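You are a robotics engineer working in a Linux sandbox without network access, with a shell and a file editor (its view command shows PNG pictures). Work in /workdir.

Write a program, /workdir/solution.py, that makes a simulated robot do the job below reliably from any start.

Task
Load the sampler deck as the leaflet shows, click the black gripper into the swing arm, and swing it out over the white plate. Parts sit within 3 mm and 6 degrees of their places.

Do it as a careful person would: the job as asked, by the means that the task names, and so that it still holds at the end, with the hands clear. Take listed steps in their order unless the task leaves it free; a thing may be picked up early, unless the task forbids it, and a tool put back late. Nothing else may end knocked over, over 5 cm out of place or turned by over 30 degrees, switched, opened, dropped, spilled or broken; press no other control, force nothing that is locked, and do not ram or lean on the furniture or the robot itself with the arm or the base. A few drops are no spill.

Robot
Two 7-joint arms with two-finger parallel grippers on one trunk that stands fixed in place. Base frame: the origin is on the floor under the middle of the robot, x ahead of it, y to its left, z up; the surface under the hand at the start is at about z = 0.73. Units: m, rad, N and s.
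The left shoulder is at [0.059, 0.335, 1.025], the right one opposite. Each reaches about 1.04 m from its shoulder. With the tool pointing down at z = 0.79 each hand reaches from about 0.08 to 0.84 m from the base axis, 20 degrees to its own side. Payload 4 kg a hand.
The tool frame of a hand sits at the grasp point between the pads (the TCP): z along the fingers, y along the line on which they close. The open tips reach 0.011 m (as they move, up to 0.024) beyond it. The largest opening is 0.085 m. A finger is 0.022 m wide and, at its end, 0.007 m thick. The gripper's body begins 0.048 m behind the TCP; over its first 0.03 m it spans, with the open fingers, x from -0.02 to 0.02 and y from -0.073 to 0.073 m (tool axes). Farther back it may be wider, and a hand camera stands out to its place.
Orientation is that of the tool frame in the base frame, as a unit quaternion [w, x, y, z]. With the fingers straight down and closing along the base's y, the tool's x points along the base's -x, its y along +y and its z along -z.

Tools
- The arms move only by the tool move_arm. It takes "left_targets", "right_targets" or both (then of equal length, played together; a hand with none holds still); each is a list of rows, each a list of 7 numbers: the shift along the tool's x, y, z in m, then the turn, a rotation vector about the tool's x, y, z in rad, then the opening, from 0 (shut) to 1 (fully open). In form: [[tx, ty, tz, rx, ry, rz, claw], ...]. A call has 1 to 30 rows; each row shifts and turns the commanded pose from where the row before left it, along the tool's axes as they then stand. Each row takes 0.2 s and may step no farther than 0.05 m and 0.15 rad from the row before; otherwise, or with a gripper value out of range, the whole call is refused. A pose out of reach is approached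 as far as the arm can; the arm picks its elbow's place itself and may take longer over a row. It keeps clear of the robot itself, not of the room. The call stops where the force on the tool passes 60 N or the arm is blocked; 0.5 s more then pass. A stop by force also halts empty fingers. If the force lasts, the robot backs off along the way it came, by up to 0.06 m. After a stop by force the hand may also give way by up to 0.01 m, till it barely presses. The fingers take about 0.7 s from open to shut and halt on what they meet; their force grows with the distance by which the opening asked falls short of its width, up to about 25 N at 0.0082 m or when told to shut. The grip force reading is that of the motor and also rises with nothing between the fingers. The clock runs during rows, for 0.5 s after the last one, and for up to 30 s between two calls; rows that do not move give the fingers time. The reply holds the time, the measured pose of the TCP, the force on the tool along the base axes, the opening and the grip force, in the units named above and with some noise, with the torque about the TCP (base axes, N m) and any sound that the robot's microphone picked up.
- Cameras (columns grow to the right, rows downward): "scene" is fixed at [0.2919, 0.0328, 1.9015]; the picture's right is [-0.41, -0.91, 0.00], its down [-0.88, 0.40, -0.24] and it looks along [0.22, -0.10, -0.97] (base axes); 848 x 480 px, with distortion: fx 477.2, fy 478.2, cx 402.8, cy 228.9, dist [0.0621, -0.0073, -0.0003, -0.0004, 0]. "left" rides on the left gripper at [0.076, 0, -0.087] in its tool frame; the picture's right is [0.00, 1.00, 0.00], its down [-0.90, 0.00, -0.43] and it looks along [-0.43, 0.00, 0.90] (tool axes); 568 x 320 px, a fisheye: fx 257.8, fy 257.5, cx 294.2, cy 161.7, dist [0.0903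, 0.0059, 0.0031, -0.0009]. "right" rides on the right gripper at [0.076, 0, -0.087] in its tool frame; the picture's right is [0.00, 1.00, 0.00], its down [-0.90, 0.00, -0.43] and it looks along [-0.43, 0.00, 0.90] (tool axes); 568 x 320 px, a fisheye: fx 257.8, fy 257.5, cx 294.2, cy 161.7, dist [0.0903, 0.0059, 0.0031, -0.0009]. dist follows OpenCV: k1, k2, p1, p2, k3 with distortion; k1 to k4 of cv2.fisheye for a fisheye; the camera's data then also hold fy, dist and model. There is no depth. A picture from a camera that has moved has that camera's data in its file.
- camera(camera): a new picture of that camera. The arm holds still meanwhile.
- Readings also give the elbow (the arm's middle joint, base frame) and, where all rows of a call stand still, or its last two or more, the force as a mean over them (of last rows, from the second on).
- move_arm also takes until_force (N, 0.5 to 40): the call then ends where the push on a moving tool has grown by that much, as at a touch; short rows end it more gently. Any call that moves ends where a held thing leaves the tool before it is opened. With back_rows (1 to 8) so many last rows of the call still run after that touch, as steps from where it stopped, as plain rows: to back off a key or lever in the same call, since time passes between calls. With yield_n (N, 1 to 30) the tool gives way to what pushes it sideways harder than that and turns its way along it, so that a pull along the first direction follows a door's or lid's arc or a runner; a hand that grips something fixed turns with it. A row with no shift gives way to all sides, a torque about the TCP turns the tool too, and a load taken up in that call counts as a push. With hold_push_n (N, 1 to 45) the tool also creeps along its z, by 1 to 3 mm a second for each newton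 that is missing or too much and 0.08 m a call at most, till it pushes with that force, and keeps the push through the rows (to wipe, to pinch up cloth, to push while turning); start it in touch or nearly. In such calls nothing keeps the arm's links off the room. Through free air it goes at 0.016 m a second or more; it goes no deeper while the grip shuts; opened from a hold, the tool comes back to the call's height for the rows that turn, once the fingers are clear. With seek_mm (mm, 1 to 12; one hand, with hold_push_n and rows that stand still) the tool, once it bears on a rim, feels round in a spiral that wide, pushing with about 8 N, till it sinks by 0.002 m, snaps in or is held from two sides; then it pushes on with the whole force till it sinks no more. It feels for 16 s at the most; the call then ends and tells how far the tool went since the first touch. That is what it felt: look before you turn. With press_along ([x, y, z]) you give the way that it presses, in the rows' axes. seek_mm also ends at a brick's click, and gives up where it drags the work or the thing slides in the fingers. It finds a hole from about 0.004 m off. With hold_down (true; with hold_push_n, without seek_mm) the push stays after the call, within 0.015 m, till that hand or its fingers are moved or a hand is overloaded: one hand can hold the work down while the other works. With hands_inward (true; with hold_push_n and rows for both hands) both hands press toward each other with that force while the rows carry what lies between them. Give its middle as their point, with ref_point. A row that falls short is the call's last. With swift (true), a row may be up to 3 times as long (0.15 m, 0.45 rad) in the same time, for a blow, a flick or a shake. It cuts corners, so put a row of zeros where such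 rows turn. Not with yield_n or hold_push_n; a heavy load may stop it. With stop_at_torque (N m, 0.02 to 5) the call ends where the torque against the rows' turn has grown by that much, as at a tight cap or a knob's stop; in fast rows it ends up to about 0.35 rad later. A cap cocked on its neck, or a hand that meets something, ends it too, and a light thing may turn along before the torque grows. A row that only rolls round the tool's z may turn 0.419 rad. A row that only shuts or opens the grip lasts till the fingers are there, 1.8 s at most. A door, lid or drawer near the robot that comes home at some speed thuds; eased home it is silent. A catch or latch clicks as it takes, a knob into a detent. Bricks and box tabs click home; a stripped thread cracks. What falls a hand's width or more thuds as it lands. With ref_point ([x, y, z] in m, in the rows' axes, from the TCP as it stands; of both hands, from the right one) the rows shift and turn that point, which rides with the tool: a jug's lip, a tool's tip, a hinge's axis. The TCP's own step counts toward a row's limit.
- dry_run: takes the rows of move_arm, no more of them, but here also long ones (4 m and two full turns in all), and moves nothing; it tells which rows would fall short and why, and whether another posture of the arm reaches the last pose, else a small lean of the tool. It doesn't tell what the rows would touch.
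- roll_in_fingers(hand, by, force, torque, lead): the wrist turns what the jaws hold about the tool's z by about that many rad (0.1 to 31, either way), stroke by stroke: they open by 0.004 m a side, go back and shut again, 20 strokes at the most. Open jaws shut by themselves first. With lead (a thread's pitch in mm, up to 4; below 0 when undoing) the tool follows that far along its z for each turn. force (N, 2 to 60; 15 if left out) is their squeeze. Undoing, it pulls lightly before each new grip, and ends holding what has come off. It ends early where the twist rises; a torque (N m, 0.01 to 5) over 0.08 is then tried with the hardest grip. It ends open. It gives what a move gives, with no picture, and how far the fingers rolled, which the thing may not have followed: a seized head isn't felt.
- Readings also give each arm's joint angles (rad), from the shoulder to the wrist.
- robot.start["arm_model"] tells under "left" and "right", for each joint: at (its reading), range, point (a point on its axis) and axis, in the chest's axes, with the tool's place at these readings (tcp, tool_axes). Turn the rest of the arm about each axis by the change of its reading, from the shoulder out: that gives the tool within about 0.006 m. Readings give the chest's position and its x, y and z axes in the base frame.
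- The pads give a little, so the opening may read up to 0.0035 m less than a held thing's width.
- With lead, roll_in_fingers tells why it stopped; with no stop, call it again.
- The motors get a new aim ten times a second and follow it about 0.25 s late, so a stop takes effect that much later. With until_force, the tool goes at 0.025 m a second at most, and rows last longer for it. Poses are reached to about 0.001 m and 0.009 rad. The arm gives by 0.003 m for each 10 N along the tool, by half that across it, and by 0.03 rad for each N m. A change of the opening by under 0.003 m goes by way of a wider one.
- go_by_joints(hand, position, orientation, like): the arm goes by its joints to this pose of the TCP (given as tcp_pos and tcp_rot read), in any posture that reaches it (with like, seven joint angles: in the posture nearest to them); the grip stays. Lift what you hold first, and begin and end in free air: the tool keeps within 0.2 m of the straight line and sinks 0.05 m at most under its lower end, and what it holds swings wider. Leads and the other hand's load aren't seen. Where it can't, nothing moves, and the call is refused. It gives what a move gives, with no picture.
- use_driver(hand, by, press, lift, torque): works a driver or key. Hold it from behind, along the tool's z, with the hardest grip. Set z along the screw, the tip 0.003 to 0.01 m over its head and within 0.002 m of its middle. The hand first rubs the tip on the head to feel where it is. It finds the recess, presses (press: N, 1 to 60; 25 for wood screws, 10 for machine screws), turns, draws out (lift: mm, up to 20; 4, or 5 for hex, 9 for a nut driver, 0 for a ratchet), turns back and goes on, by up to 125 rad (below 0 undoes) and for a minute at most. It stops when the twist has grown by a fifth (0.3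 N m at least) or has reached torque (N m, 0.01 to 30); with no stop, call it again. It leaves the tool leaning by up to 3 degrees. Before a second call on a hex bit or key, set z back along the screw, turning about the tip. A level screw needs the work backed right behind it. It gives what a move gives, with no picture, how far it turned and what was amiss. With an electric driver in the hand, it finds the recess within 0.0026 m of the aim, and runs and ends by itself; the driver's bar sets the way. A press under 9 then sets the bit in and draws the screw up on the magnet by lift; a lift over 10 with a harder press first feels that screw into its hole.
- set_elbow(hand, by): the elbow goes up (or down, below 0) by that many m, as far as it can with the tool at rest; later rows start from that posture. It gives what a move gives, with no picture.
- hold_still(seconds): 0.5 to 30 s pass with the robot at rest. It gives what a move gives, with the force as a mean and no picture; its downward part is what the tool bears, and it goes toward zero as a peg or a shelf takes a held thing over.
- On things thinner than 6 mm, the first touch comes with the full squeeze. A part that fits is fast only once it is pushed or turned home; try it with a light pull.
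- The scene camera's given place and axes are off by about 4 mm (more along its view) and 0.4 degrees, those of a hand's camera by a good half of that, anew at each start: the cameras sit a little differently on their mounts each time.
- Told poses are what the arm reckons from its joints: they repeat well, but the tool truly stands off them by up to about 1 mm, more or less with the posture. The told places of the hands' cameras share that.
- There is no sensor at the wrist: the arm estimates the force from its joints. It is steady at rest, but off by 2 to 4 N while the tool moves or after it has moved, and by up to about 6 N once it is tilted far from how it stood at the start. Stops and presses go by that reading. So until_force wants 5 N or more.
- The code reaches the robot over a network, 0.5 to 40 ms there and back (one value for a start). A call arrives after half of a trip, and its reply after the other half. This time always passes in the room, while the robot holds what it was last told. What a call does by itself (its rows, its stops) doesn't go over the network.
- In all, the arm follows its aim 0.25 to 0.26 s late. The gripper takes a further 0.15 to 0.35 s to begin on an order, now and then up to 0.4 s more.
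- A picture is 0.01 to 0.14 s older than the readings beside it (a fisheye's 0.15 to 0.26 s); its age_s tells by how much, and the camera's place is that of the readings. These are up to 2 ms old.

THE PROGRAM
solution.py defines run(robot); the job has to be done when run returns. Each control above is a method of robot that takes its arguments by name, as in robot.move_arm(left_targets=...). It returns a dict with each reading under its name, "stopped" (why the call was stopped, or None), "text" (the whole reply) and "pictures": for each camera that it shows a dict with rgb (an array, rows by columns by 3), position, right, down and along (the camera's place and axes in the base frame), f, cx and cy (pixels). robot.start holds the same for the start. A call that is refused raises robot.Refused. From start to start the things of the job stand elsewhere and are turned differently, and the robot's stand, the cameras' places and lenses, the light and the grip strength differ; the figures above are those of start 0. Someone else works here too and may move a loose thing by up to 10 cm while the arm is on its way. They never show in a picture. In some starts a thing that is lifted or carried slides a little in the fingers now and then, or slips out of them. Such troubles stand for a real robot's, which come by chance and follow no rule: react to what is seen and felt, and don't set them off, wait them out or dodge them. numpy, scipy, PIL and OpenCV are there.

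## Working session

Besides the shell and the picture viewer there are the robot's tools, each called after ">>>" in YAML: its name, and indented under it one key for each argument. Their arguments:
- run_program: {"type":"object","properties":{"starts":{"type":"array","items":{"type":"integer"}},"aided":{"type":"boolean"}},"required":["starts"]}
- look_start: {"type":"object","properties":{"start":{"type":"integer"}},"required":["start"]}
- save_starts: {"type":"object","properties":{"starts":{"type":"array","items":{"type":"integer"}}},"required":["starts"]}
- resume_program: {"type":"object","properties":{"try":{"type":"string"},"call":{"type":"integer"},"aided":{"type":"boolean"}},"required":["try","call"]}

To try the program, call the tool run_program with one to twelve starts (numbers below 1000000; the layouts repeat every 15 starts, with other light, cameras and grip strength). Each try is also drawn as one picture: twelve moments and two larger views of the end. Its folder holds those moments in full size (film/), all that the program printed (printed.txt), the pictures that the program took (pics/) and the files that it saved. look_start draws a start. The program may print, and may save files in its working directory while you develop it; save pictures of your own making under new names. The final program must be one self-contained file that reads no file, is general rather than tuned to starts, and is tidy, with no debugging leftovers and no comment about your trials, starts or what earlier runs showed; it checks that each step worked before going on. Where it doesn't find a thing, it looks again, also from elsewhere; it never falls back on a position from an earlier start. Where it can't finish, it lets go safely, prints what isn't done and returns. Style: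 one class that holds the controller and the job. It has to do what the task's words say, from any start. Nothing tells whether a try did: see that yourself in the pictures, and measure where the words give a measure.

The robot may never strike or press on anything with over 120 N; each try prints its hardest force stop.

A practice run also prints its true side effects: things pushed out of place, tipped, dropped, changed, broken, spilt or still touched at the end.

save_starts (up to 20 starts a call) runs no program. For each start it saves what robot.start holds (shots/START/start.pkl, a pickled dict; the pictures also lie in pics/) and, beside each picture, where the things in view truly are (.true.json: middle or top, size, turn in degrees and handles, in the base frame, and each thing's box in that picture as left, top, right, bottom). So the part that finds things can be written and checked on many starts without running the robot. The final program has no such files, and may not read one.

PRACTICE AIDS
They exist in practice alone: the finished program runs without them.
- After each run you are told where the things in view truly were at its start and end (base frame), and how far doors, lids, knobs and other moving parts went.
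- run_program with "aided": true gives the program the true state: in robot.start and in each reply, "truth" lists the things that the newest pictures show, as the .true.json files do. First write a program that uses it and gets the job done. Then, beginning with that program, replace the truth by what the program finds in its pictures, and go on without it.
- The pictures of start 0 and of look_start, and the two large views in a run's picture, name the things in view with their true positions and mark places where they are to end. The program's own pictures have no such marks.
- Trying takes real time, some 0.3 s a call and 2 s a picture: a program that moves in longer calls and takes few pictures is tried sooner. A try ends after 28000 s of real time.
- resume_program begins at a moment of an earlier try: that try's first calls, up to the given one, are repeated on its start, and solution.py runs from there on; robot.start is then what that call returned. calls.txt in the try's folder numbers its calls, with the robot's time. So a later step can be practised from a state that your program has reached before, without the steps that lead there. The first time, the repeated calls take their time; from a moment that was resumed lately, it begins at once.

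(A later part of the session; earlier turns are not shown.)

>>> run_program:
  starts: [124,125,126,127,128,129,130,131,132,133,134,135]

```text
start 124: the program ran to its end; ended at 530 s after 264 calls; force stops 0; side effects: none; picture: runs/041_start124/film.png
truly, at the start (base frame, m): tip rack middle [0.595, 0.398, 0.757], turned 5.0 degrees; tube block middle [0.439, 0.052, 0.745], turned 104.0 degrees; blue trough middle [0.762, 0.142, 0.751], turned -171.0 degrees; orange trough middle [0.451, 0.257, 0.751], turned -169.0 degrees; assay plate middle [0.723, -0.375, 0.739], turned -148.0 degrees; plate cover middle [0.672, -0.258, 0.741], turned -85.0 degrees; dye vial middle [0.597, -0.333, 0.761], turned 6.0 degrees; waste cup middle [0.831, -0.305, 0.757], turned 79.0 degrees; red cryo tube middle [0.64, 0.207, 0.762], turned -97.0 degrees; yellow cryo tube middle [0.722, 0.388, 0.762], turned 88.0 degrees; green cryo tube middle [0.669, 0.333, 0.762], turned -142.0 degrees; purple cryo tube middle [0.882, 0.225, 0.762], turned -64.0 degrees; plate gripper middle [0.493, -0.353, 0.782], turned -146.0 degrees; swing arm middle [0.705, -0.15, 0.849], turned to 0.0 degrees (shut 0.0, open 90.0)
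truly, at the end (base frame, m): tip rack middle [0.595, 0.125, 0.769], turned 90.0 degrees; tube block middle [0.595, 0.056, 0.757], turned -90.0 degrees; blue trough middle [0.595, 0.0, 0.763], turned -90.0 degrees; orange trough middle [0.595, -0.052, 0.763], turned -90.0 degrees; assay plate middle [0.595, -0.125, 0.751], turned -90.0 degrees; plate cover middle [0.596, -0.125, 0.763], turned -90.0 degrees; dye vial middle [0.697, 0.03, 0.773], turned -8.0 degrees; waste cup middle [0.697, 0.115, 0.77], turned 94.0 degrees; red cryo tube middle [0.555, 0.057, 0.778], turned -97.0 degrees; yellow cryo tube middle [0.582, 0.056, 0.778], turned 87.0 degrees; green cryo tube middle [0.608, 0.056, 0.778], turned -172.0 degrees; purple cryo tube middle [0.636, 0.056, 0.778], turned 11.0 degrees; plate gripper middle [0.61, -0.125, 0.832], turned 0.0 degrees; blue fitting middle [0.411, 0.568, 0.736], turned 0.0 degrees; green fitting middle [0.448, 0.58, 0.736], turned 0.0 degrees; yellow fitting middle [0.374, 0.58, 0.736], turned 0.0 degrees
truly, parts that move: swing arm turns from 0 (shut) to 90 (open) degrees: 0 at the start, 0 to 90 on the way, 90 at the end
Setback with the tube block: the grip has the wrong width.
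The deck is loaded and the gripper is swung out over the plate.

start 125: the program ran to its end; ended at 583 s after 292 calls; force stops 0; side effects: none; picture: runs/041_start125/film.png
truly, at the start (base frame, m): tip rack middle [0.329, 0.205, 0.757], turned -30.0 degrees; tube block middle [0.557, 0.386, 0.745], turned 80.0 degrees; blue trough middle [0.646, 0.537, 0.751], turned -68.0 degrees; orange trough middle [0.669, 0.384, 0.751], turned -32.0 degrees; assay plate middle [0.85, -0.166, 0.739], turned 113.0 degrees; plate cover middle [0.55, -0.148, 0.741], turned -70.0 degrees; dye vial middle [0.799, -0.273, 0.761], turned 116.0 degrees; waste cup middle [0.674, -0.073, 0.757], turned -152.0 degrees; red cryo tube middle [0.796, 0.443, 0.762], turned 164.0 degrees; yellow cryo tube middle [0.714, 0.248, 0.762], turned -15.0 degrees; green cryo tube middle [0.722, 0.082, 0.762], turned 169.0 degrees; purple cryo tube middle [0.791, 0.574, 0.762], turned -152.0 degrees; plate gripper middle [0.346, 0.085, 0.782], turned 137.0 degrees; swing arm middle [0.655, 0.0, 0.849], turned to 0.0 degrees (shut 0.0, open 90.0); roller middle [0.495, -0.301, 0.742], turned -90.0 degrees; roller middle [0.495, -0.343, 0.742], turned -90.0 degrees
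truly, at the end (base frame, m): tip rack middle [0.545, 0.275, 0.769], turned 90.0 degrees; tube block middle [0.545, 0.206, 0.757], turned 90.0 degrees; blue trough middle [0.545, 0.15, 0.763], turned -90.0 degrees; orange trough middle [0.545, 0.098, 0.763], turned 90.0 degrees; assay plate middle [0.545, 0.025, 0.751], turned 90.0 degrees; plate cover middle [0.546, 0.025, 0.763], turned 90.0 degrees; dye vial middle [0.647, 0.18, 0.773], turned -169.0 degrees; waste cup middle [0.647, 0.266, 0.77], turned -76.0 degrees; red cryo tube middle [0.505, 0.207, 0.778], turned 149.0 degrees; yellow cryo tube middle [0.531, 0.206, 0.778], turned -16.0 degrees; green cryo tube middle [0.559, 0.207, 0.778], turned 169.0 degrees; purple cryo tube middle [0.586, 0.207, 0.778], turned -136.0 degrees; plate gripper middle [0.56, 0.025, 0.832], turned 0.0 degrees; rotor disc middle [0.525, -0.66, 0.739], turned -90.0 degrees; blue fitting middle [0.361, 0.718, 0.736], turned 0.0 degrees; green fitting middle [0.398, 0.73, 0.736], turned 0.0 degrees
truly, parts that move: swing arm turns from 0 (shut) to 90 (open) degrees: 0 at the start, 0 to 90 on the way, 90 at the end
Setback with the waste cup: it is not seen in the fingers.
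The deck is loaded and the gripper is swung out over the plate.

start 126: the program ran to its end; ended at 595 s after 293 calls; force stops 0; side effects: none; picture: runs/041_start126/film.png
truly, at the start (base frame, m): tip rack middle [0.403, 0.0, 0.757], turned 79.0 degrees; tube block middle [0.41, 0.23, 0.745], turned 6.0 degrees; blue trough middle [0.434, 0.093, 0.751], turned 121.0 degrees; orange trough middle [0.633, 0.258, 0.751], turned -83.0 degrees; assay plate middle [0.651, -0.386, 0.739], turned -109.0 degrees; plate cover middle [0.652, -0.237, 0.741], turned -85.0 degrees; dye vial middle [0.653, -0.309, 0.761], turned 12.0 degrees; waste cup middle [0.804, -0.403, 0.757], turned 176.0 degrees; red cryo tube middle [0.721, 0.342, 0.762], turned -141.0 degrees; yellow cryo tube middle [0.532, 0.275, 0.762], turned -15.0 degrees; green cryo tube middle [0.867, 0.154, 0.762], turned 20.0 degrees; purple cryo tube middle [0.666, 0.175, 0.762], turned 116.0 degrees; plate gripper middle [0.403, -0.19, 0.782], turned 55.0 degrees; swing arm middle [0.705, -0.15, 0.849], turned to 0.0 degrees (shut 0.0, open 90.0); roller middle [0.545, -0.451, 0.742], turned -90.0 degrees; deck leaflet middle [0.875, -0.11, 0.863], turned -97.0 degrees
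truly, at the end (base frame, m): tip rack middle [0.595, 0.125, 0.769], turned 90.0 degrees; tube block middle [0.595, 0.056, 0.757], turned 90.0 degrees; blue trough middle [0.595, 0.0, 0.763], turned -90.0 degrees; orange trough middle [0.595, -0.052, 0.763], turned -90.0 degrees; assay plate middle [0.595, -0.125, 0.751], turned -90.0 degrees; plate cover middle [0.596, -0.125, 0.763], turned -89.0 degrees; dye vial middle [0.697, 0.03, 0.773], turned 132.0 degrees; waste cup middle [0.696, 0.115, 0.77], turned -121.0 degrees; red cryo tube middle [0.555, 0.056, 0.778], turned -36.0 degrees; yellow cryo tube middle [0.582, 0.056, 0.778], turned 114.0 degrees; green cryo tube middle [0.61, 0.056, 0.778], turned 35.0 degrees; purple cryo tube middle [0.637, 0.056, 0.778], turned 101.0 degrees; plate gripper middle [0.61, -0.125, 0.832], turned 0.0 degrees; blue fitting middle [0.411, 0.568, 0.736], turned 0.0 degrees; yellow fitting middle [0.374, 0.58, 0.736], turned 0.0 degrees; green fitting middle [0.448, 0.58, 0.736], turned 0.0 degrees
truly, parts that move: swing arm turns from 0 (shut) to 90 (open) degrees: 0 at the start, 0 to 90 on the way, 90 at the end
Setback with the yellow tube: stopped in row 13 (left hand): the held thing left the tool; the commanded pose is now the measured one.
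The deck is loaded and the gripper is swung out over the plate.

start 127: the program ran to its end; ended at 527 s after 259 calls; force stops 0; side effects: none; picture: runs/041_start127/film.png
truly, at the start (base frame, m): tip rack middle [0.455, 0.331, 0.757], turned -176.0 degrees; tube block middle [0.432, 0.156, 0.745], turned -11.0 degrees; blue trough middle [0.606, 0.302, 0.751], turned -99.0 degrees; orange trough middle [0.621, 0.399, 0.751], turned 117.0 degrees; assay plate middle [0.35, -0.29, 0.739], turned -45.0 degrees; plate cover middle [0.631, -0.243, 0.741], turned -85.0 degrees; dye vial middle [0.682, -0.407, 0.761], turned -31.0 degrees; waste cup middle [0.603, -0.401, 0.757], turned 96.0 degrees; red cryo tube middle [0.714, 0.127, 0.762], turned -174.0 degrees; yellow cryo tube middle [0.65, 0.214, 0.762], turned -110.0 degrees; green cryo tube middle [0.504, 0.215, 0.762], turned -125.0 degrees; purple cryo tube middle [0.605, 0.225, 0.762], turned 42.0 degrees; plate gripper middle [0.775, -0.324, 0.782], turned -151.0 degrees; swing arm middle [0.655, -0.15, 0.849], turned to 0.0 degrees (shut 0.0, open 90.0); cryo tube stand middle [0.74, 0.275, 0.742], turned -90.0 degrees
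truly, at the end (base frame, m): tip rack middle [0.545, 0.125, 0.769], turned -90.0 degrees; tube block middle [0.545, 0.056, 0.757], turned 90.0 degrees; blue trough middle [0.545, 0.0, 0.763], turned -90.0 degrees; orange trough middle [0.545, -0.052, 0.763], turned 90.0 degrees; assay plate middle [0.545, -0.125, 0.751], turned 90.0 degrees; plate cover middle [0.545, -0.125, 0.763], turned -90.0 degrees; dye vial middle [0.647, 0.031, 0.773], turned -76.0 degrees; waste cup middle [0.646, 0.115, 0.77], turned -148.0 degrees; red cryo tube middle [0.505, 0.057, 0.778], turned -173.0 degrees; yellow cryo tube middle [0.532, 0.055, 0.778], turned 25.0 degrees; green cryo tube middle [0.559, 0.056, 0.778], turned -20.0 degrees; purple cryo tube middle [0.586, 0.055, 0.778], turned -64.0 degrees; plate gripper middle [0.56, -0.125, 0.832], turned 0.0 degrees; green fitting middle [0.398, 0.58, 0.736], turned 0.0 degrees; blue fitting middle [0.361, 0.568, 0.736], turned 0.0 degrees; roller middle [0.495, -0.535, 0.742], turned -90.0 degrees
truly, parts that move: swing arm turns from 0 (shut) to 90 (open) degrees: 0 at the start, 0 to 90 on the way, 90 at the end
Setback with the blue trough: it is not where it was.
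The deck is loaded and the gripper is swung out over the plate.

start 128: the program ran to its end; ended at 497 s after 251 calls; force stops 0; side effects: none; picture: runs/041_start128/film.png
truly, at the start (base frame, m): tip rack middle [0.723, 0.379, 0.757], turned -101.0 degrees; tube block middle [0.459, 0.171, 0.745], turned -7.0 degrees; blue trough middle [0.392, 0.007, 0.751], turned -113.0 degrees; orange trough middle [0.533, 0.298, 0.751], turned 147.0 degrees; assay plate middle [0.548, -0.398, 0.739], turned -119.0 degrees; plate cover middle [0.619, -0.292, 0.741], turned -79.0 degrees; dye vial middle [0.699, -0.377, 0.761], turned 149.0 degrees; waste cup middle [0.871, -0.341, 0.757], turned 152.0 degrees; red cryo tube middle [0.318, 0.218, 0.762], turned -137.0 degrees; yellow cryo tube middle [0.714, -0.081, 0.762], turned -178.0 degrees; green cryo tube middle [0.882, 0.231, 0.762], turned 98.0 degrees; purple cryo tube middle [0.651, 0.152, 0.762], turned 7.0 degrees; plate gripper middle [0.391, -0.169, 0.782], turned 36.0 degrees; swing arm middle [0.655, -0.2, 0.849], turned to 0.0 degrees (shut 0.0, open 90.0)
truly, at the end (base frame, m): tip rack middle [0.545, 0.075, 0.769], turned -90.0 degrees; tube block middle [0.545, 0.006, 0.757], turned 90.0 degrees; blue trough middle [0.545, -0.05, 0.763], turned -90.0 degrees; orange trough middle [0.545, -0.102, 0.763], turned -90.0 degrees; assay plate middle [0.545, -0.175, 0.751], turned -90.0 degrees; plate cover middle [0.545, -0.175, 0.763], turned -90.0 degrees; dye vial middle [0.646, -0.02, 0.773], turned -121.0 degrees; waste cup middle [0.647, 0.064, 0.77], turned -163.0 degrees; red cryo tube middle [0.505, 0.006, 0.778], turned -1.0 degrees; yellow cryo tube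 middle [0.532, 0.007, 0.778], turned 152.0 degrees; green cryo tube middle [0.559, 0.006, 0.778], turned 113.0 degrees; purple cryo tube middle [0.586, 0.006, 0.778], turned -23.0 degrees; plate gripper middle [0.56, -0.175, 0.832], turned 0.0 degrees; green fitting middle [0.398, 0.53, 0.736], turned 0.0 degrees; blue fitting middle [0.361, 0.518, 0.736], turned 0.0 degrees; roller middle [0.495, -0.543, 0.742], turned -90.0 degrees
truly, parts that move: swing arm turns from 0 (shut) to 90 (open) degrees: 0 at the start, 0 to 90 on the way, 90 at the end
The deck is loaded and the gripper is swung out over the plate.

start 129: the program ran to its end; ended at 659 s after 326 calls; force stops 0; side effects: none; picture: runs/041_start129/film.png
truly, at the start (base frame, m): tip rack middle [0.368, 0.121, 0.757], turned -71.0 degrees; tube block middle [0.616, 0.373, 0.745], turned 177.0 degrees; blue trough middle [0.448, 0.299, 0.751], turned 19.0 degrees; orange trough middle [0.786, 0.457, 0.751], turned 138.0 degrees; assay plate middle [0.583, -0.295, 0.739], turned -74.0 degrees; plate cover middle [0.647, -0.199, 0.741], turned -85.0 degrees; dye vial middle [0.367, -0.298, 0.761], turned 27.0 degrees; waste cup middle [0.824, -0.259, 0.757], turned -82.0 degrees; red cryo tube middle [0.696, 0.14, 0.762], turned 127.0 degrees; yellow cryo tube middle [0.528, 0.281, 0.762], turned 143.0 degrees; green cryo tube middle [0.859, 0.286, 0.762], turned 169.0 degrees; purple cryo tube middle [0.634, 0.233, 0.762], turned 41.0 degrees; plate gripper middle [0.38, -0.122, 0.782], turned -73.0 degrees; swing arm middle [0.655, -0.1, 0.849], turned to 0.0 degrees (shut 0.0, open 90.0); roller middle [0.495, -0.401, 0.742], turned -90.0 degrees; deck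 leaflet middle [0.844, 0.007, 0.863], turned -92.0 degrees
truly, at the end (base frame, m): tip rack middle [0.545, 0.175, 0.769], turned 90.0 degrees; tube block middle [0.545, 0.106, 0.757], turned -90.0 degrees; blue trough middle [0.545, 0.05, 0.763], turned 90.0 degrees; orange trough middle [0.545, -0.002, 0.763], turned 90.0 degrees; assay plate middle [0.545, -0.075, 0.751], turned 90.0 degrees; plate cover middle [0.545, -0.074, 0.763], turned -90.0 degrees; dye vial middle [0.647, 0.081, 0.773], turned -48.0 degrees; waste cup middle [0.648, 0.165, 0.77], turned -113.0 degrees; red cryo tube middle [0.505, 0.106, 0.778], turned 157.0 degrees; yellow cryo tube middle [0.531, 0.106, 0.778], turned -112.0 degrees; green cryo tube middle [0.558, 0.106, 0.778], turned -176.0 degrees; purple cryo tube middle [0.586, 0.106, 0.778], turned 25.0 degrees; plate gripper middle [0.56, -0.075, 0.832], turned 0.0 degrees; green fitting middle [0.398, 0.63, 0.736], turned 0.0 degrees; blue fitting middle [0.361, 0.618, 0.736], turned 0.0 degrees; roller middle [0.495, -0.485, 0.742], turned -90.0 degrees
truly, parts that move: swing arm turns from 0 (shut) to 90 (open) degrees: 0 at the start, 0 to 90 on the way, 90 at the end
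Setback with the tip rack: it slipped out of the fingers.
Setback with the tip rack: it is not seen on its place.
The deck is loaded and the gripper is swung out over the plate.

start 130: the program ran to its end; ended at 486 s after 248 calls; force stops 0; side effects: none; picture: runs/041_start130/film.png
truly, at the start (base frame, m): tip rack middle [0.5, 0.181, 0.757], turned 40.0 degrees; tube block middle [0.407, -0.03, 0.745], turned -2.0 degrees; blue trough middle [0.752, 0.263, 0.751], turned 89.0 degrees; orange trough middle [0.603, 0.103, 0.751], turned -178.0 degrees; assay plate middle [0.752, -0.493, 0.739], turned -105.0 degrees; plate cover middle [0.901, -0.474, 0.741], turned 10.0 degrees; dye vial middle [0.521, -0.49, 0.761], turned -151.0 degrees; waste cup middle [0.689, -0.39, 0.757], turned -14.0 degrees; red cryo tube middle [0.479, -0.062, 0.762], turned -52.0 degrees; yellow cryo tube middle [0.965, 0.161, 0.762], turned -171.0 degrees; green cryo tube middle [0.717, 0.204, 0.762], turned -75.0 degrees; purple cryo tube middle [0.759, 0.154, 0.762], turned 122.0 degrees; plate gripper middle [0.47, -0.143, 0.782], turned 105.0 degrees; swing arm middle [0.755, -0.3, 0.849], turned to 0.0 degrees (shut 0.0, open 90.0); blue fitting middle [0.461, 0.418, 0.736], turned 0.0 degrees; green fitting middle [0.498, 0.43, 0.736], turned 0.0 degrees
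truly, at the end (base frame, m): tip rack middle [0.645, -0.025, 0.769], turned 90.0 degrees; tube block middle [0.645, -0.094, 0.757], turned 90.0 degrees; blue trough middle [0.645, -0.15, 0.763], turned 90.0 degrees; orange trough middle [0.645, -0.202, 0.763], turned 90.0 degrees; assay plate middle [0.645, -0.275, 0.751], turned -90.0 degrees; plate cover middle [0.646, -0.275, 0.763], turned 90.0 degrees; dye vial middle [0.748, -0.12, 0.773], turned -30.0 degrees; waste cup middle [0.748, -0.035, 0.77], turned 46.0 degrees; red cryo tube middle [0.605, -0.094, 0.778], turned 23.0 degrees; yellow cryo tube middle [0.632, -0.093, 0.778], turned -155.0 degrees; green cryo tube middle [0.658, -0.093, 0.778], turned -75.0 degrees; purple cryo tube middle [0.686, -0.093, 0.778], turned 62.0 degrees; plate gripper middle [0.66, -0.275, 0.832], turned 0.0 degrees; yellow fitting middle [0.424, 0.43, 0.736], turned 0.0 degrees; white fitting middle [0.387, 0.418, 0.736], turned 0.0 degrees; red fitting middle [0.35, 0.43, 0.736], turned 0.0 degrees
truly, parts that move: swing arm turns from 0 (shut) to 90 (open) degrees: 0 at the start, 0 to 90 on the way, 90 at the end
The deck is loaded and the gripper is swung out over the plate.

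start 131: the program ran to its end; ended at 550 s after 271 calls; force stops 0; side effects: none; picture: runs/041_start131/film.png
truly, at the start (base frame, m): tip rack middle [0.623, 0.186, 0.757], turned -41.0 degrees; tube block middle [0.491, 0.152, 0.745], turned -87.0 degrees; blue trough middle [0.291, -0.05, 0.751], turned 1.0 degrees; orange trough middle [0.551, 0.321, 0.751], turned -99.0 degrees; assay plate middle [0.393, -0.173, 0.739], turned -6.0 degrees; plate cover middle [0.567, -0.372, 0.741], turned -96.0 degrees; dye vial middle [0.871, -0.453, 0.761], turned -68.0 degrees; waste cup middle [0.746, -0.532, 0.757], turned 160.0 degrees; red cryo tube middle [0.813, 0.17, 0.762], turned 152.0 degrees; yellow cryo tube middle [0.708, -0.101, 0.762], turned -106.0 degrees; green cryo tube middle [0.806, 0.248, 0.762], turned -3.0 degrees; purple cryo tube middle [0.714, -0.051, 0.762], turned -123.0 degrees; plate gripper middle [0.646, -0.46, 0.782], turned -94.0 degrees; swing arm middle [0.655, -0.25, 0.849], turned to 0.0 degrees (shut 0.0, open 90.0); cryo tube stand middle [0.74, 0.175, 0.742], turned -90.0 degrees; roller middle [0.495, -0.551, 0.742], turned -90.0 degrees
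truly, at the end (base frame, m): tip rack middle [0.545, 0.025, 0.769], turned 90.0 degrees; tube block middle [0.545, -0.044, 0.757], turned -90.0 degrees; blue trough middle [0.545, -0.1, 0.763], turned -90.0 degrees; orange trough middle [0.545, -0.152, 0.763], turned 90.0 degrees; assay plate middle [0.545, -0.224, 0.751], turned -90.0 degrees; plate cover middle [0.546, -0.224, 0.763], turned -90.0 degrees; dye vial middle [0.648, -0.069, 0.773], turned -13.0 degrees; waste cup middle [0.647, 0.015, 0.77], turned -155.0 degrees; red cryo tube middle [0.506, -0.044, 0.778], turned 167.0 degrees; yellow cryo tube middle [0.532, -0.044, 0.778], turned -106.0 degrees; green cryo tube middle [0.559, -0.044, 0.778], turned -3.0 degrees; purple cryo tube middle [0.586, -0.044, 0.778], turned -78.0 degrees; plate gripper middle [0.56, -0.225, 0.832], turned 0.0 degrees; roller middle [0.495, -0.551, 0.742], turned -90.0 degrees; roller middle [0.495, -0.593, 0.742], turned -90.0 degrees; green fitting middle [0.398, 0.48, 0.736], turned 0.0 degrees
truly, parts that move: swing arm turns from 0 (shut) to 90 (open) degrees: 0 at the start, 0 to 90 on the way, 90 at the end
Setback with the orange trough: the fingers met something.
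The deck is loaded and the gripper is swung out over the plate.

start 132: the program ran to its end; ended at 571 s after 282 calls; force stops 0; side effects: none; picture: runs/041_start132/film.png
truly, at the start (base frame, m): tip rack middle [0.37, 0.151, 0.757], turned 28.0 degrees; tube block middle [0.363, -0.05, 0.745], turned 38.0 degrees; blue trough middle [0.558, 0.055, 0.751], turned -93.0 degrees; orange trough middle [0.54, 0.221, 0.751], turned -108.0 degrees; assay plate middle [0.39, -0.263, 0.739], turned 110.0 degrees; plate cover middle [0.635, -0.412, 0.741], turned -97.0 degrees; dye vial middle [0.728, -0.292, 0.761], turned 32.0 degrees; waste cup middle [0.755, -0.524, 0.757], turned 32.0 degrees; red cryo tube middle [0.648, 0.221, 0.762], turned -179.0 degrees; yellow cryo tube middle [0.721, 0.269, 0.762], turned 141.0 degrees; green cryo tube middle [0.464, 0.111, 0.762], turned 174.0 degrees; purple cryo tube middle [0.681, 0.084, 0.762], turned 138.0 degrees; plate gripper middle [0.597, -0.518, 0.782], turned -139.0 degrees; swing arm middle [0.655, -0.3, 0.849], turned to 0.0 degrees (shut 0.0, open 90.0); cryo tube stand middle [0.74, 0.125, 0.742], turned -90.0 degrees
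truly, at the end (base frame, m): tip rack middle [0.545, -0.025, 0.769], turned 90.0 degrees; tube block middle [0.545, -0.094, 0.757], turned 90.0 degrees; blue trough middle [0.545, -0.15, 0.763], turned -90.0 degrees; orange trough middle [0.545, -0.202, 0.763], turned -90.0 degrees; assay plate middle [0.545, -0.275, 0.751], turned -90.0 degrees; plate cover middle [0.546, -0.276, 0.763], turned 90.0 degrees; dye vial middle [0.647, -0.119, 0.773], turned -36.0 degrees; waste cup middle [0.647, -0.035, 0.77], turned 16.0 degrees; red cryo tube middle [0.504, -0.094, 0.778], turned -150.0 degrees; yellow cryo tube middle [0.531, -0.093, 0.778], turned 142.0 degrees; green cryo tube middle [0.558, -0.094, 0.778], turned -125.0 degrees; purple cryo tube middle [0.585, -0.094, 0.778], turned 33.0 degrees; plate gripper middle [0.56, -0.275, 0.832], turned 0.0 degrees; roller middle [0.495, -0.601, 0.742], turned -90.0 degrees; roller middle [0.495, -0.643, 0.742], turned -90.0 degrees; green fitting middle [0.398, 0.43, 0.736], turned 0.0 degrees
truly, parts that move: swing arm turns from 0 (shut) to 90 (open) degrees: 0 at the start, 0 to 90 on the way, 90 at the end
Setback with the plate cover: it is not where it was.
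The deck is loaded and the gripper is swung out over the plate.

start 133: the program ran to its end; ended at 537 s after 274 calls; force stops 0; side effects: none; picture: runs/041_start133/film.png
truly, at the start (base frame, m): tip rack middle [0.417, 0.267, 0.757], turned -141.0 degrees; tube block middle [0.373, -0.079, 0.745], turned -36.0 degrees; blue trough middle [0.392, 0.14, 0.751], turned 125.0 degrees; orange trough middle [0.742, 0.365, 0.751], turned 57.0 degrees; assay plate middle [0.387, -0.344, 0.739], turned 100.0 degrees; plate cover middle [0.568, -0.385, 0.741], turned -107.0 degrees; dye vial middle [0.552, -0.294, 0.761], turned -40.0 degrees; waste cup middle [0.835, -0.378, 0.757], turned -91.0 degrees; red cryo tube middle [0.594, 0.242, 0.762], turned 149.0 degrees; yellow cryo tube middle [0.545, 0.279, 0.762], turned 96.0 degrees; green cryo tube middle [0.55, 0.169, 0.762], turned 162.0 degrees; purple cryo tube middle [0.856, 0.217, 0.762], turned -124.0 degrees; plate gripper middle [0.46, -0.211, 0.782], turned 49.0 degrees; swing arm middle [0.655, -0.2, 0.849], turned to 0.0 degrees (shut 0.0, open 90.0); cryo tube stand middle [0.74, 0.225, 0.742], turned -90.0 degrees; green fitting middle [0.398, 0.53, 0.736], turned 0.0 degrees
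truly, at the end (base frame, m): tip rack middle [0.545, 0.075, 0.769], turned -90.0 degrees; tube block middle [0.545, 0.007, 0.757], turned 90.0 degrees; blue trough middle [0.545, -0.05, 0.763], turned -90.0 degrees; orange trough middle [0.545, -0.102, 0.763], turned 90.0 degrees; assay plate middle [0.545, -0.175, 0.751], turned -90.0 degrees; plate cover middle [0.546, -0.174, 0.763], turned -90.0 degrees; dye vial middle [0.646, -0.019, 0.773], turned 35.0 degrees; waste cup middle [0.647, 0.066, 0.77], turned -62.0 degrees; red cryo tube middle [0.504, 0.007, 0.778], turned -106.0 degrees; yellow cryo tube middle [0.531, 0.007, 0.778], turned -160.0 degrees; green cryo tube middle [0.558, 0.007, 0.778], turned 166.0 degrees; purple cryo tube middle [0.585, 0.007, 0.778], turned 136.0 degrees; plate gripper middle [0.56, -0.175, 0.832], turned 0.0 degrees; green fitting middle [0.398, 0.53, 0.736], turned 0.0 degrees; blue fitting middle [0.361, 0.518, 0.736], turned 0.0 degrees; roller middle [0.495, -0.543, 0.742], turned -90.0 degrees
truly, parts that move: swing arm turns from 0 (shut) to 90 (open) degrees: 0 at the start, 0 to 90 on the way, 90 at the end
Setback with the tube block: stopped in row 8 (right hand): the held thing left the tool; the commanded pose is now the measured one.
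The deck is loaded and the gripper is swung out over the plate.

start 134: the program ran to its end; ended at 500 s after 253 calls; force stops 0; side effects: none; picture: runs/041_start134/film.png
truly, at the start (base frame, m): tip rack middle [0.543, 0.124, 0.757], turned 95.0 degrees; tube block middle [0.373, 0.007, 0.745], turned -169.0 degrees; blue trough middle [0.632, 0.287, 0.751], turned -122.0 degrees; orange trough middle [0.363, 0.232, 0.751], turned 74.0 degrees; assay plate middle [0.528, -0.501, 0.739], turned -137.0 degrees; plate cover middle [0.591, -0.39, 0.741], turned -86.0 degrees; dye vial middle [0.717, -0.313, 0.761], turned 160.0 degrees; waste cup middle [0.715, -0.496, 0.757], turned -168.0 degrees; red cryo tube middle [0.3, 0.031, 0.762], turned 140.0 degrees; yellow cryo tube middle [0.629, 0.15, 0.762], turned 3.0 degrees; green cryo tube middle [0.516, 0.222, 0.762], turned 167.0 degrees; purple cryo tube middle [0.439, -0.06, 0.762], turned -172.0 degrees; plate gripper middle [0.383, -0.147, 0.782], turned 109.0 degrees; green fitting middle [0.398, 0.43, 0.736], turned 0.0 degrees; blue fitting middle [0.361, 0.418, 0.736], turned 0.0 degrees; swing arm middle [0.655, -0.3, 0.849], turned to 0.0 degrees (shut 0.0, open 90.0)
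truly, at the end (base frame, m): tip rack middle [0.545, -0.025, 0.769], turned 90.0 degrees; tube block middle [0.545, -0.094, 0.757], turned 90.0 degrees; blue trough middle [0.545, -0.15, 0.763], turned -90.0 degrees; orange trough middle [0.545, -0.202, 0.763], turned -90.0 degrees; assay plate middle [0.545, -0.275, 0.751], turned -90.0 degrees; plate cover middle [0.546, -0.274, 0.763], turned -90.0 degrees; dye vial middle [0.647, -0.12, 0.773], turned 145.0 degrees; waste cup middle [0.647, -0.035, 0.77], turned -122.0 degrees; red cryo tube middle [0.505, -0.094, 0.778], turned -160.0 degrees; yellow cryo tube middle [0.532, -0.094, 0.778], turned 138.0 degrees; green cryo tube middle [0.559, -0.094, 0.778], turned 167.0 degrees; purple cryo tube middle [0.587, -0.093, 0.778], turned 172.0 degrees; plate gripper middle [0.56, -0.275, 0.832], turned 0.0 degrees; roller middle [0.495, -0.601, 0.742], turned -90.0 degrees; roller middle [0.495, -0.643, 0.742], turned -90.0 degrees; green fitting middle [0.398, 0.43, 0.736], turned 0.0 degrees
truly, parts that move: swing arm turns from 0 (shut) to 90 (open) degrees: 0 at the start, 0 to 90 on the way, 90 at the end
The deck is loaded and the gripper is swung out over the plate.

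start 135: the program ran to its end; ended at 512 s after 257 calls; force stops 0; side effects: none; picture: runs/041_start135/film.png
truly, at the start (base frame, m): tip rack middle [0.479, 0.197, 0.757], turned 39.0 degrees; tube block middle [0.406, -0.037, 0.745], turned -43.0 degrees; blue trough middle [0.559, 0.398, 0.751], turned -135.0 degrees; orange trough middle [0.64, 0.257, 0.751], turned -64.0 degrees; assay plate middle [0.498, -0.441, 0.739], turned -98.0 degrees; plate cover middle [0.68, -0.322, 0.741], turned -118.0 degrees; dye vial middle [0.72, -0.433, 0.761], turned 23.0 degrees; waste cup middle [0.927, -0.39, 0.757], turned 35.0 degrees; red cryo tube middle [0.885, 0.189, 0.762], turned 45.0 degrees; yellow cryo tube middle [0.837, 0.199, 0.762], turned 163.0 degrees; green cryo tube middle [0.629, 0.152, 0.762], turned -175.0 degrees; purple cryo tube middle [0.669, 0.18, 0.762], turned 117.0 degrees; plate gripper middle [0.463, -0.205, 0.782], turned 50.0 degrees; swing arm middle [0.705, -0.2, 0.849], turned to 0.0 degrees (shut 0.0, open 90.0); cryo tube stand middle [0.79, 0.225, 0.742], turned -90.0 degrees
truly, at the end (base frame, m): tip rack middle [0.595, 0.075, 0.769], turned 90.0 degrees; tube block middle [0.595, 0.006, 0.757], turned 90.0 degrees; blue trough middle [0.595, -0.05, 0.763], turned 90.0 degrees; orange trough middle [0.595, -0.102, 0.763], turned -90.0 degrees; assay plate middle [0.595, -0.175, 0.751], turned -90.0 degrees; plate cover middle [0.595, -0.175, 0.763], turned -90.0 degrees; dye vial middle [0.697, -0.02, 0.773], turned 68.0 degrees; waste cup middle [0.697, 0.066, 0.77], turned 53.0 degrees; red cryo tube middle [0.555, 0.005, 0.778], turned 59.0 degrees; yellow cryo tube middle [0.582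, 0.006, 0.778], turned 178.0 degrees; green cryo tube middle [0.608, 0.005, 0.778], turned -40.0 degrees; purple cryo tube middle [0.636, 0.006, 0.778], turned -3.0 degrees; plate gripper middle [0.61, -0.175, 0.832], turned 0.0 degrees; blue fitting middle [0.411, 0.518, 0.736], turned 0.0 degrees; yellow fitting middle [0.374, 0.53, 0.736], turned 0.0 degrees; green fitting middle [0.448, 0.53, 0.736], turned 0.0 degrees
truly, parts that move: swing arm turns from 0 (shut) to 90 (open) degrees: 0 at the start, 0 to 90 on the way, 90 at the end
Setback with the waste cup: it is not where it was.
The deck is loaded and the gripper is swung out over the plate.
```

```bash
cd /workdir && cat dev/ends.py; python dev/ends.py 041; cat dev/sheet.py
```

```text
import sys,glob,cv2,numpy as np,os
# ends.py RUN : one close end picture (second of the last three) for every start of a run
ims=[]
for d in sorted(glob.glob(f'runs/{sys.argv[1]}_start*')):
    f=sorted(glob.glob(d+'/pics/*.png'),key=lambda f:int(os.path.basename(f).split('_')[0]))[-2]
    im=cv2.imread(f)[:290,44:524].copy(); cv2.putText(im,d.split('_')[-1],(4,18),0,0.6,(0,255,255),2); ims.append(im)
while len(ims)%4: ims.append(np.zeros_like(ims[0]))
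cv2.imwrite('v/a.png',np.vstack([np.hstack(ims[i:i+4]) for i in range(0,len(ims),4)]))
import sys,glob,cv2,numpy as np,os
# sheet.py RUN a b [cols]  : pictures of calls a..b
run,a,b=sys.argv[1],int(sys.argv[2]),int(sys.argv[3]); cols=int(sys.argv[4]) if len(sys.argv)>4 else 3
fs=[f for f in sorted(glob.glob(f'runs/{run}/pics/*.png')) if a<=int(os.path.basename(f).split('_')[0])<=b]
ims=[]
for f in fs:
    im=cv2.resize(cv2.imread(f),(568,320)); cv2.putText(im,os.path.basename(f),(4,16),0,0.55,(0,255,255),2); ims.append(im)
while len(ims)%cols: ims.append(np.zeros_like(ims[0]))
cv2.imwrite('v/a.png',np.vstack([np.hstack(ims[i:i+cols]) for i in range(0,len(ims),cols)])); print(len(fs))
```

View /workdir/v/a.png

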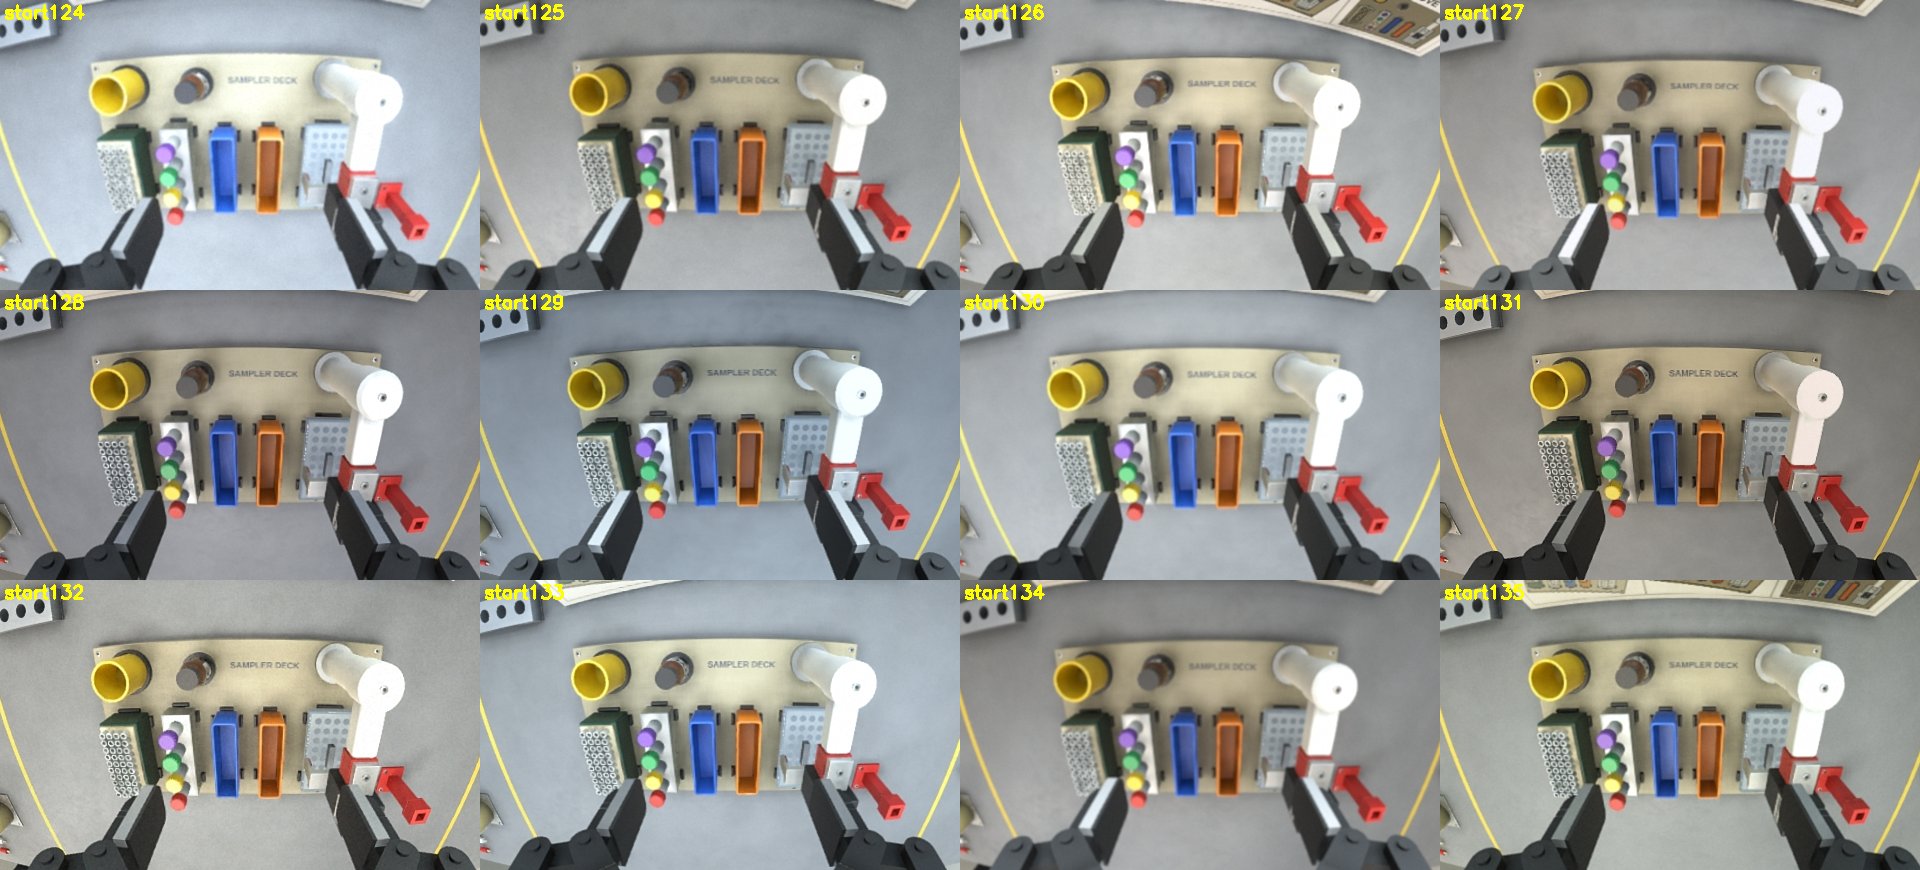

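```bash
cd /workdir && python dev/sheet.py 041_start125 31 75 4 && cp v/a.png v/b.png && ls runs/041_start129/pics/*.png | xargs -n1 basename | sed 's/.png//' | tr '\n' ' ' | cut -c200-1000
```

```text
11
t 043_right 049_right 052_right 057_right 061_right 067_right 071_left 075_left 079_left 085_left 088_left 092_left 096_left 101_left 104_left 108_left 112_left 117_left 121_left 125_left 132_left 135_left 137_left 142_right 147_right 150_right 152_right 159_right 164_left 167_left 169_left 172_left 173_right 175_left 176_right 178_left 179_right 182_left 183_right 185_left 186_right 188_left 189_right 194_right 198_right 201_right 207_right 212_left 216_left 219_left 225_left 227_left 232_left 236_left 241_left 243_left 248_left 251_left 256_left 258_left 263_left 266_left 272_left 276_right 280_right 284_right 290_right 293_right 297_right 300_right 307_right 310_left 312_left 314_left 319_right 323_right 327_right 332_right 338_right 342_right 345_left 347_left 349_left 353_right 361_lef
```

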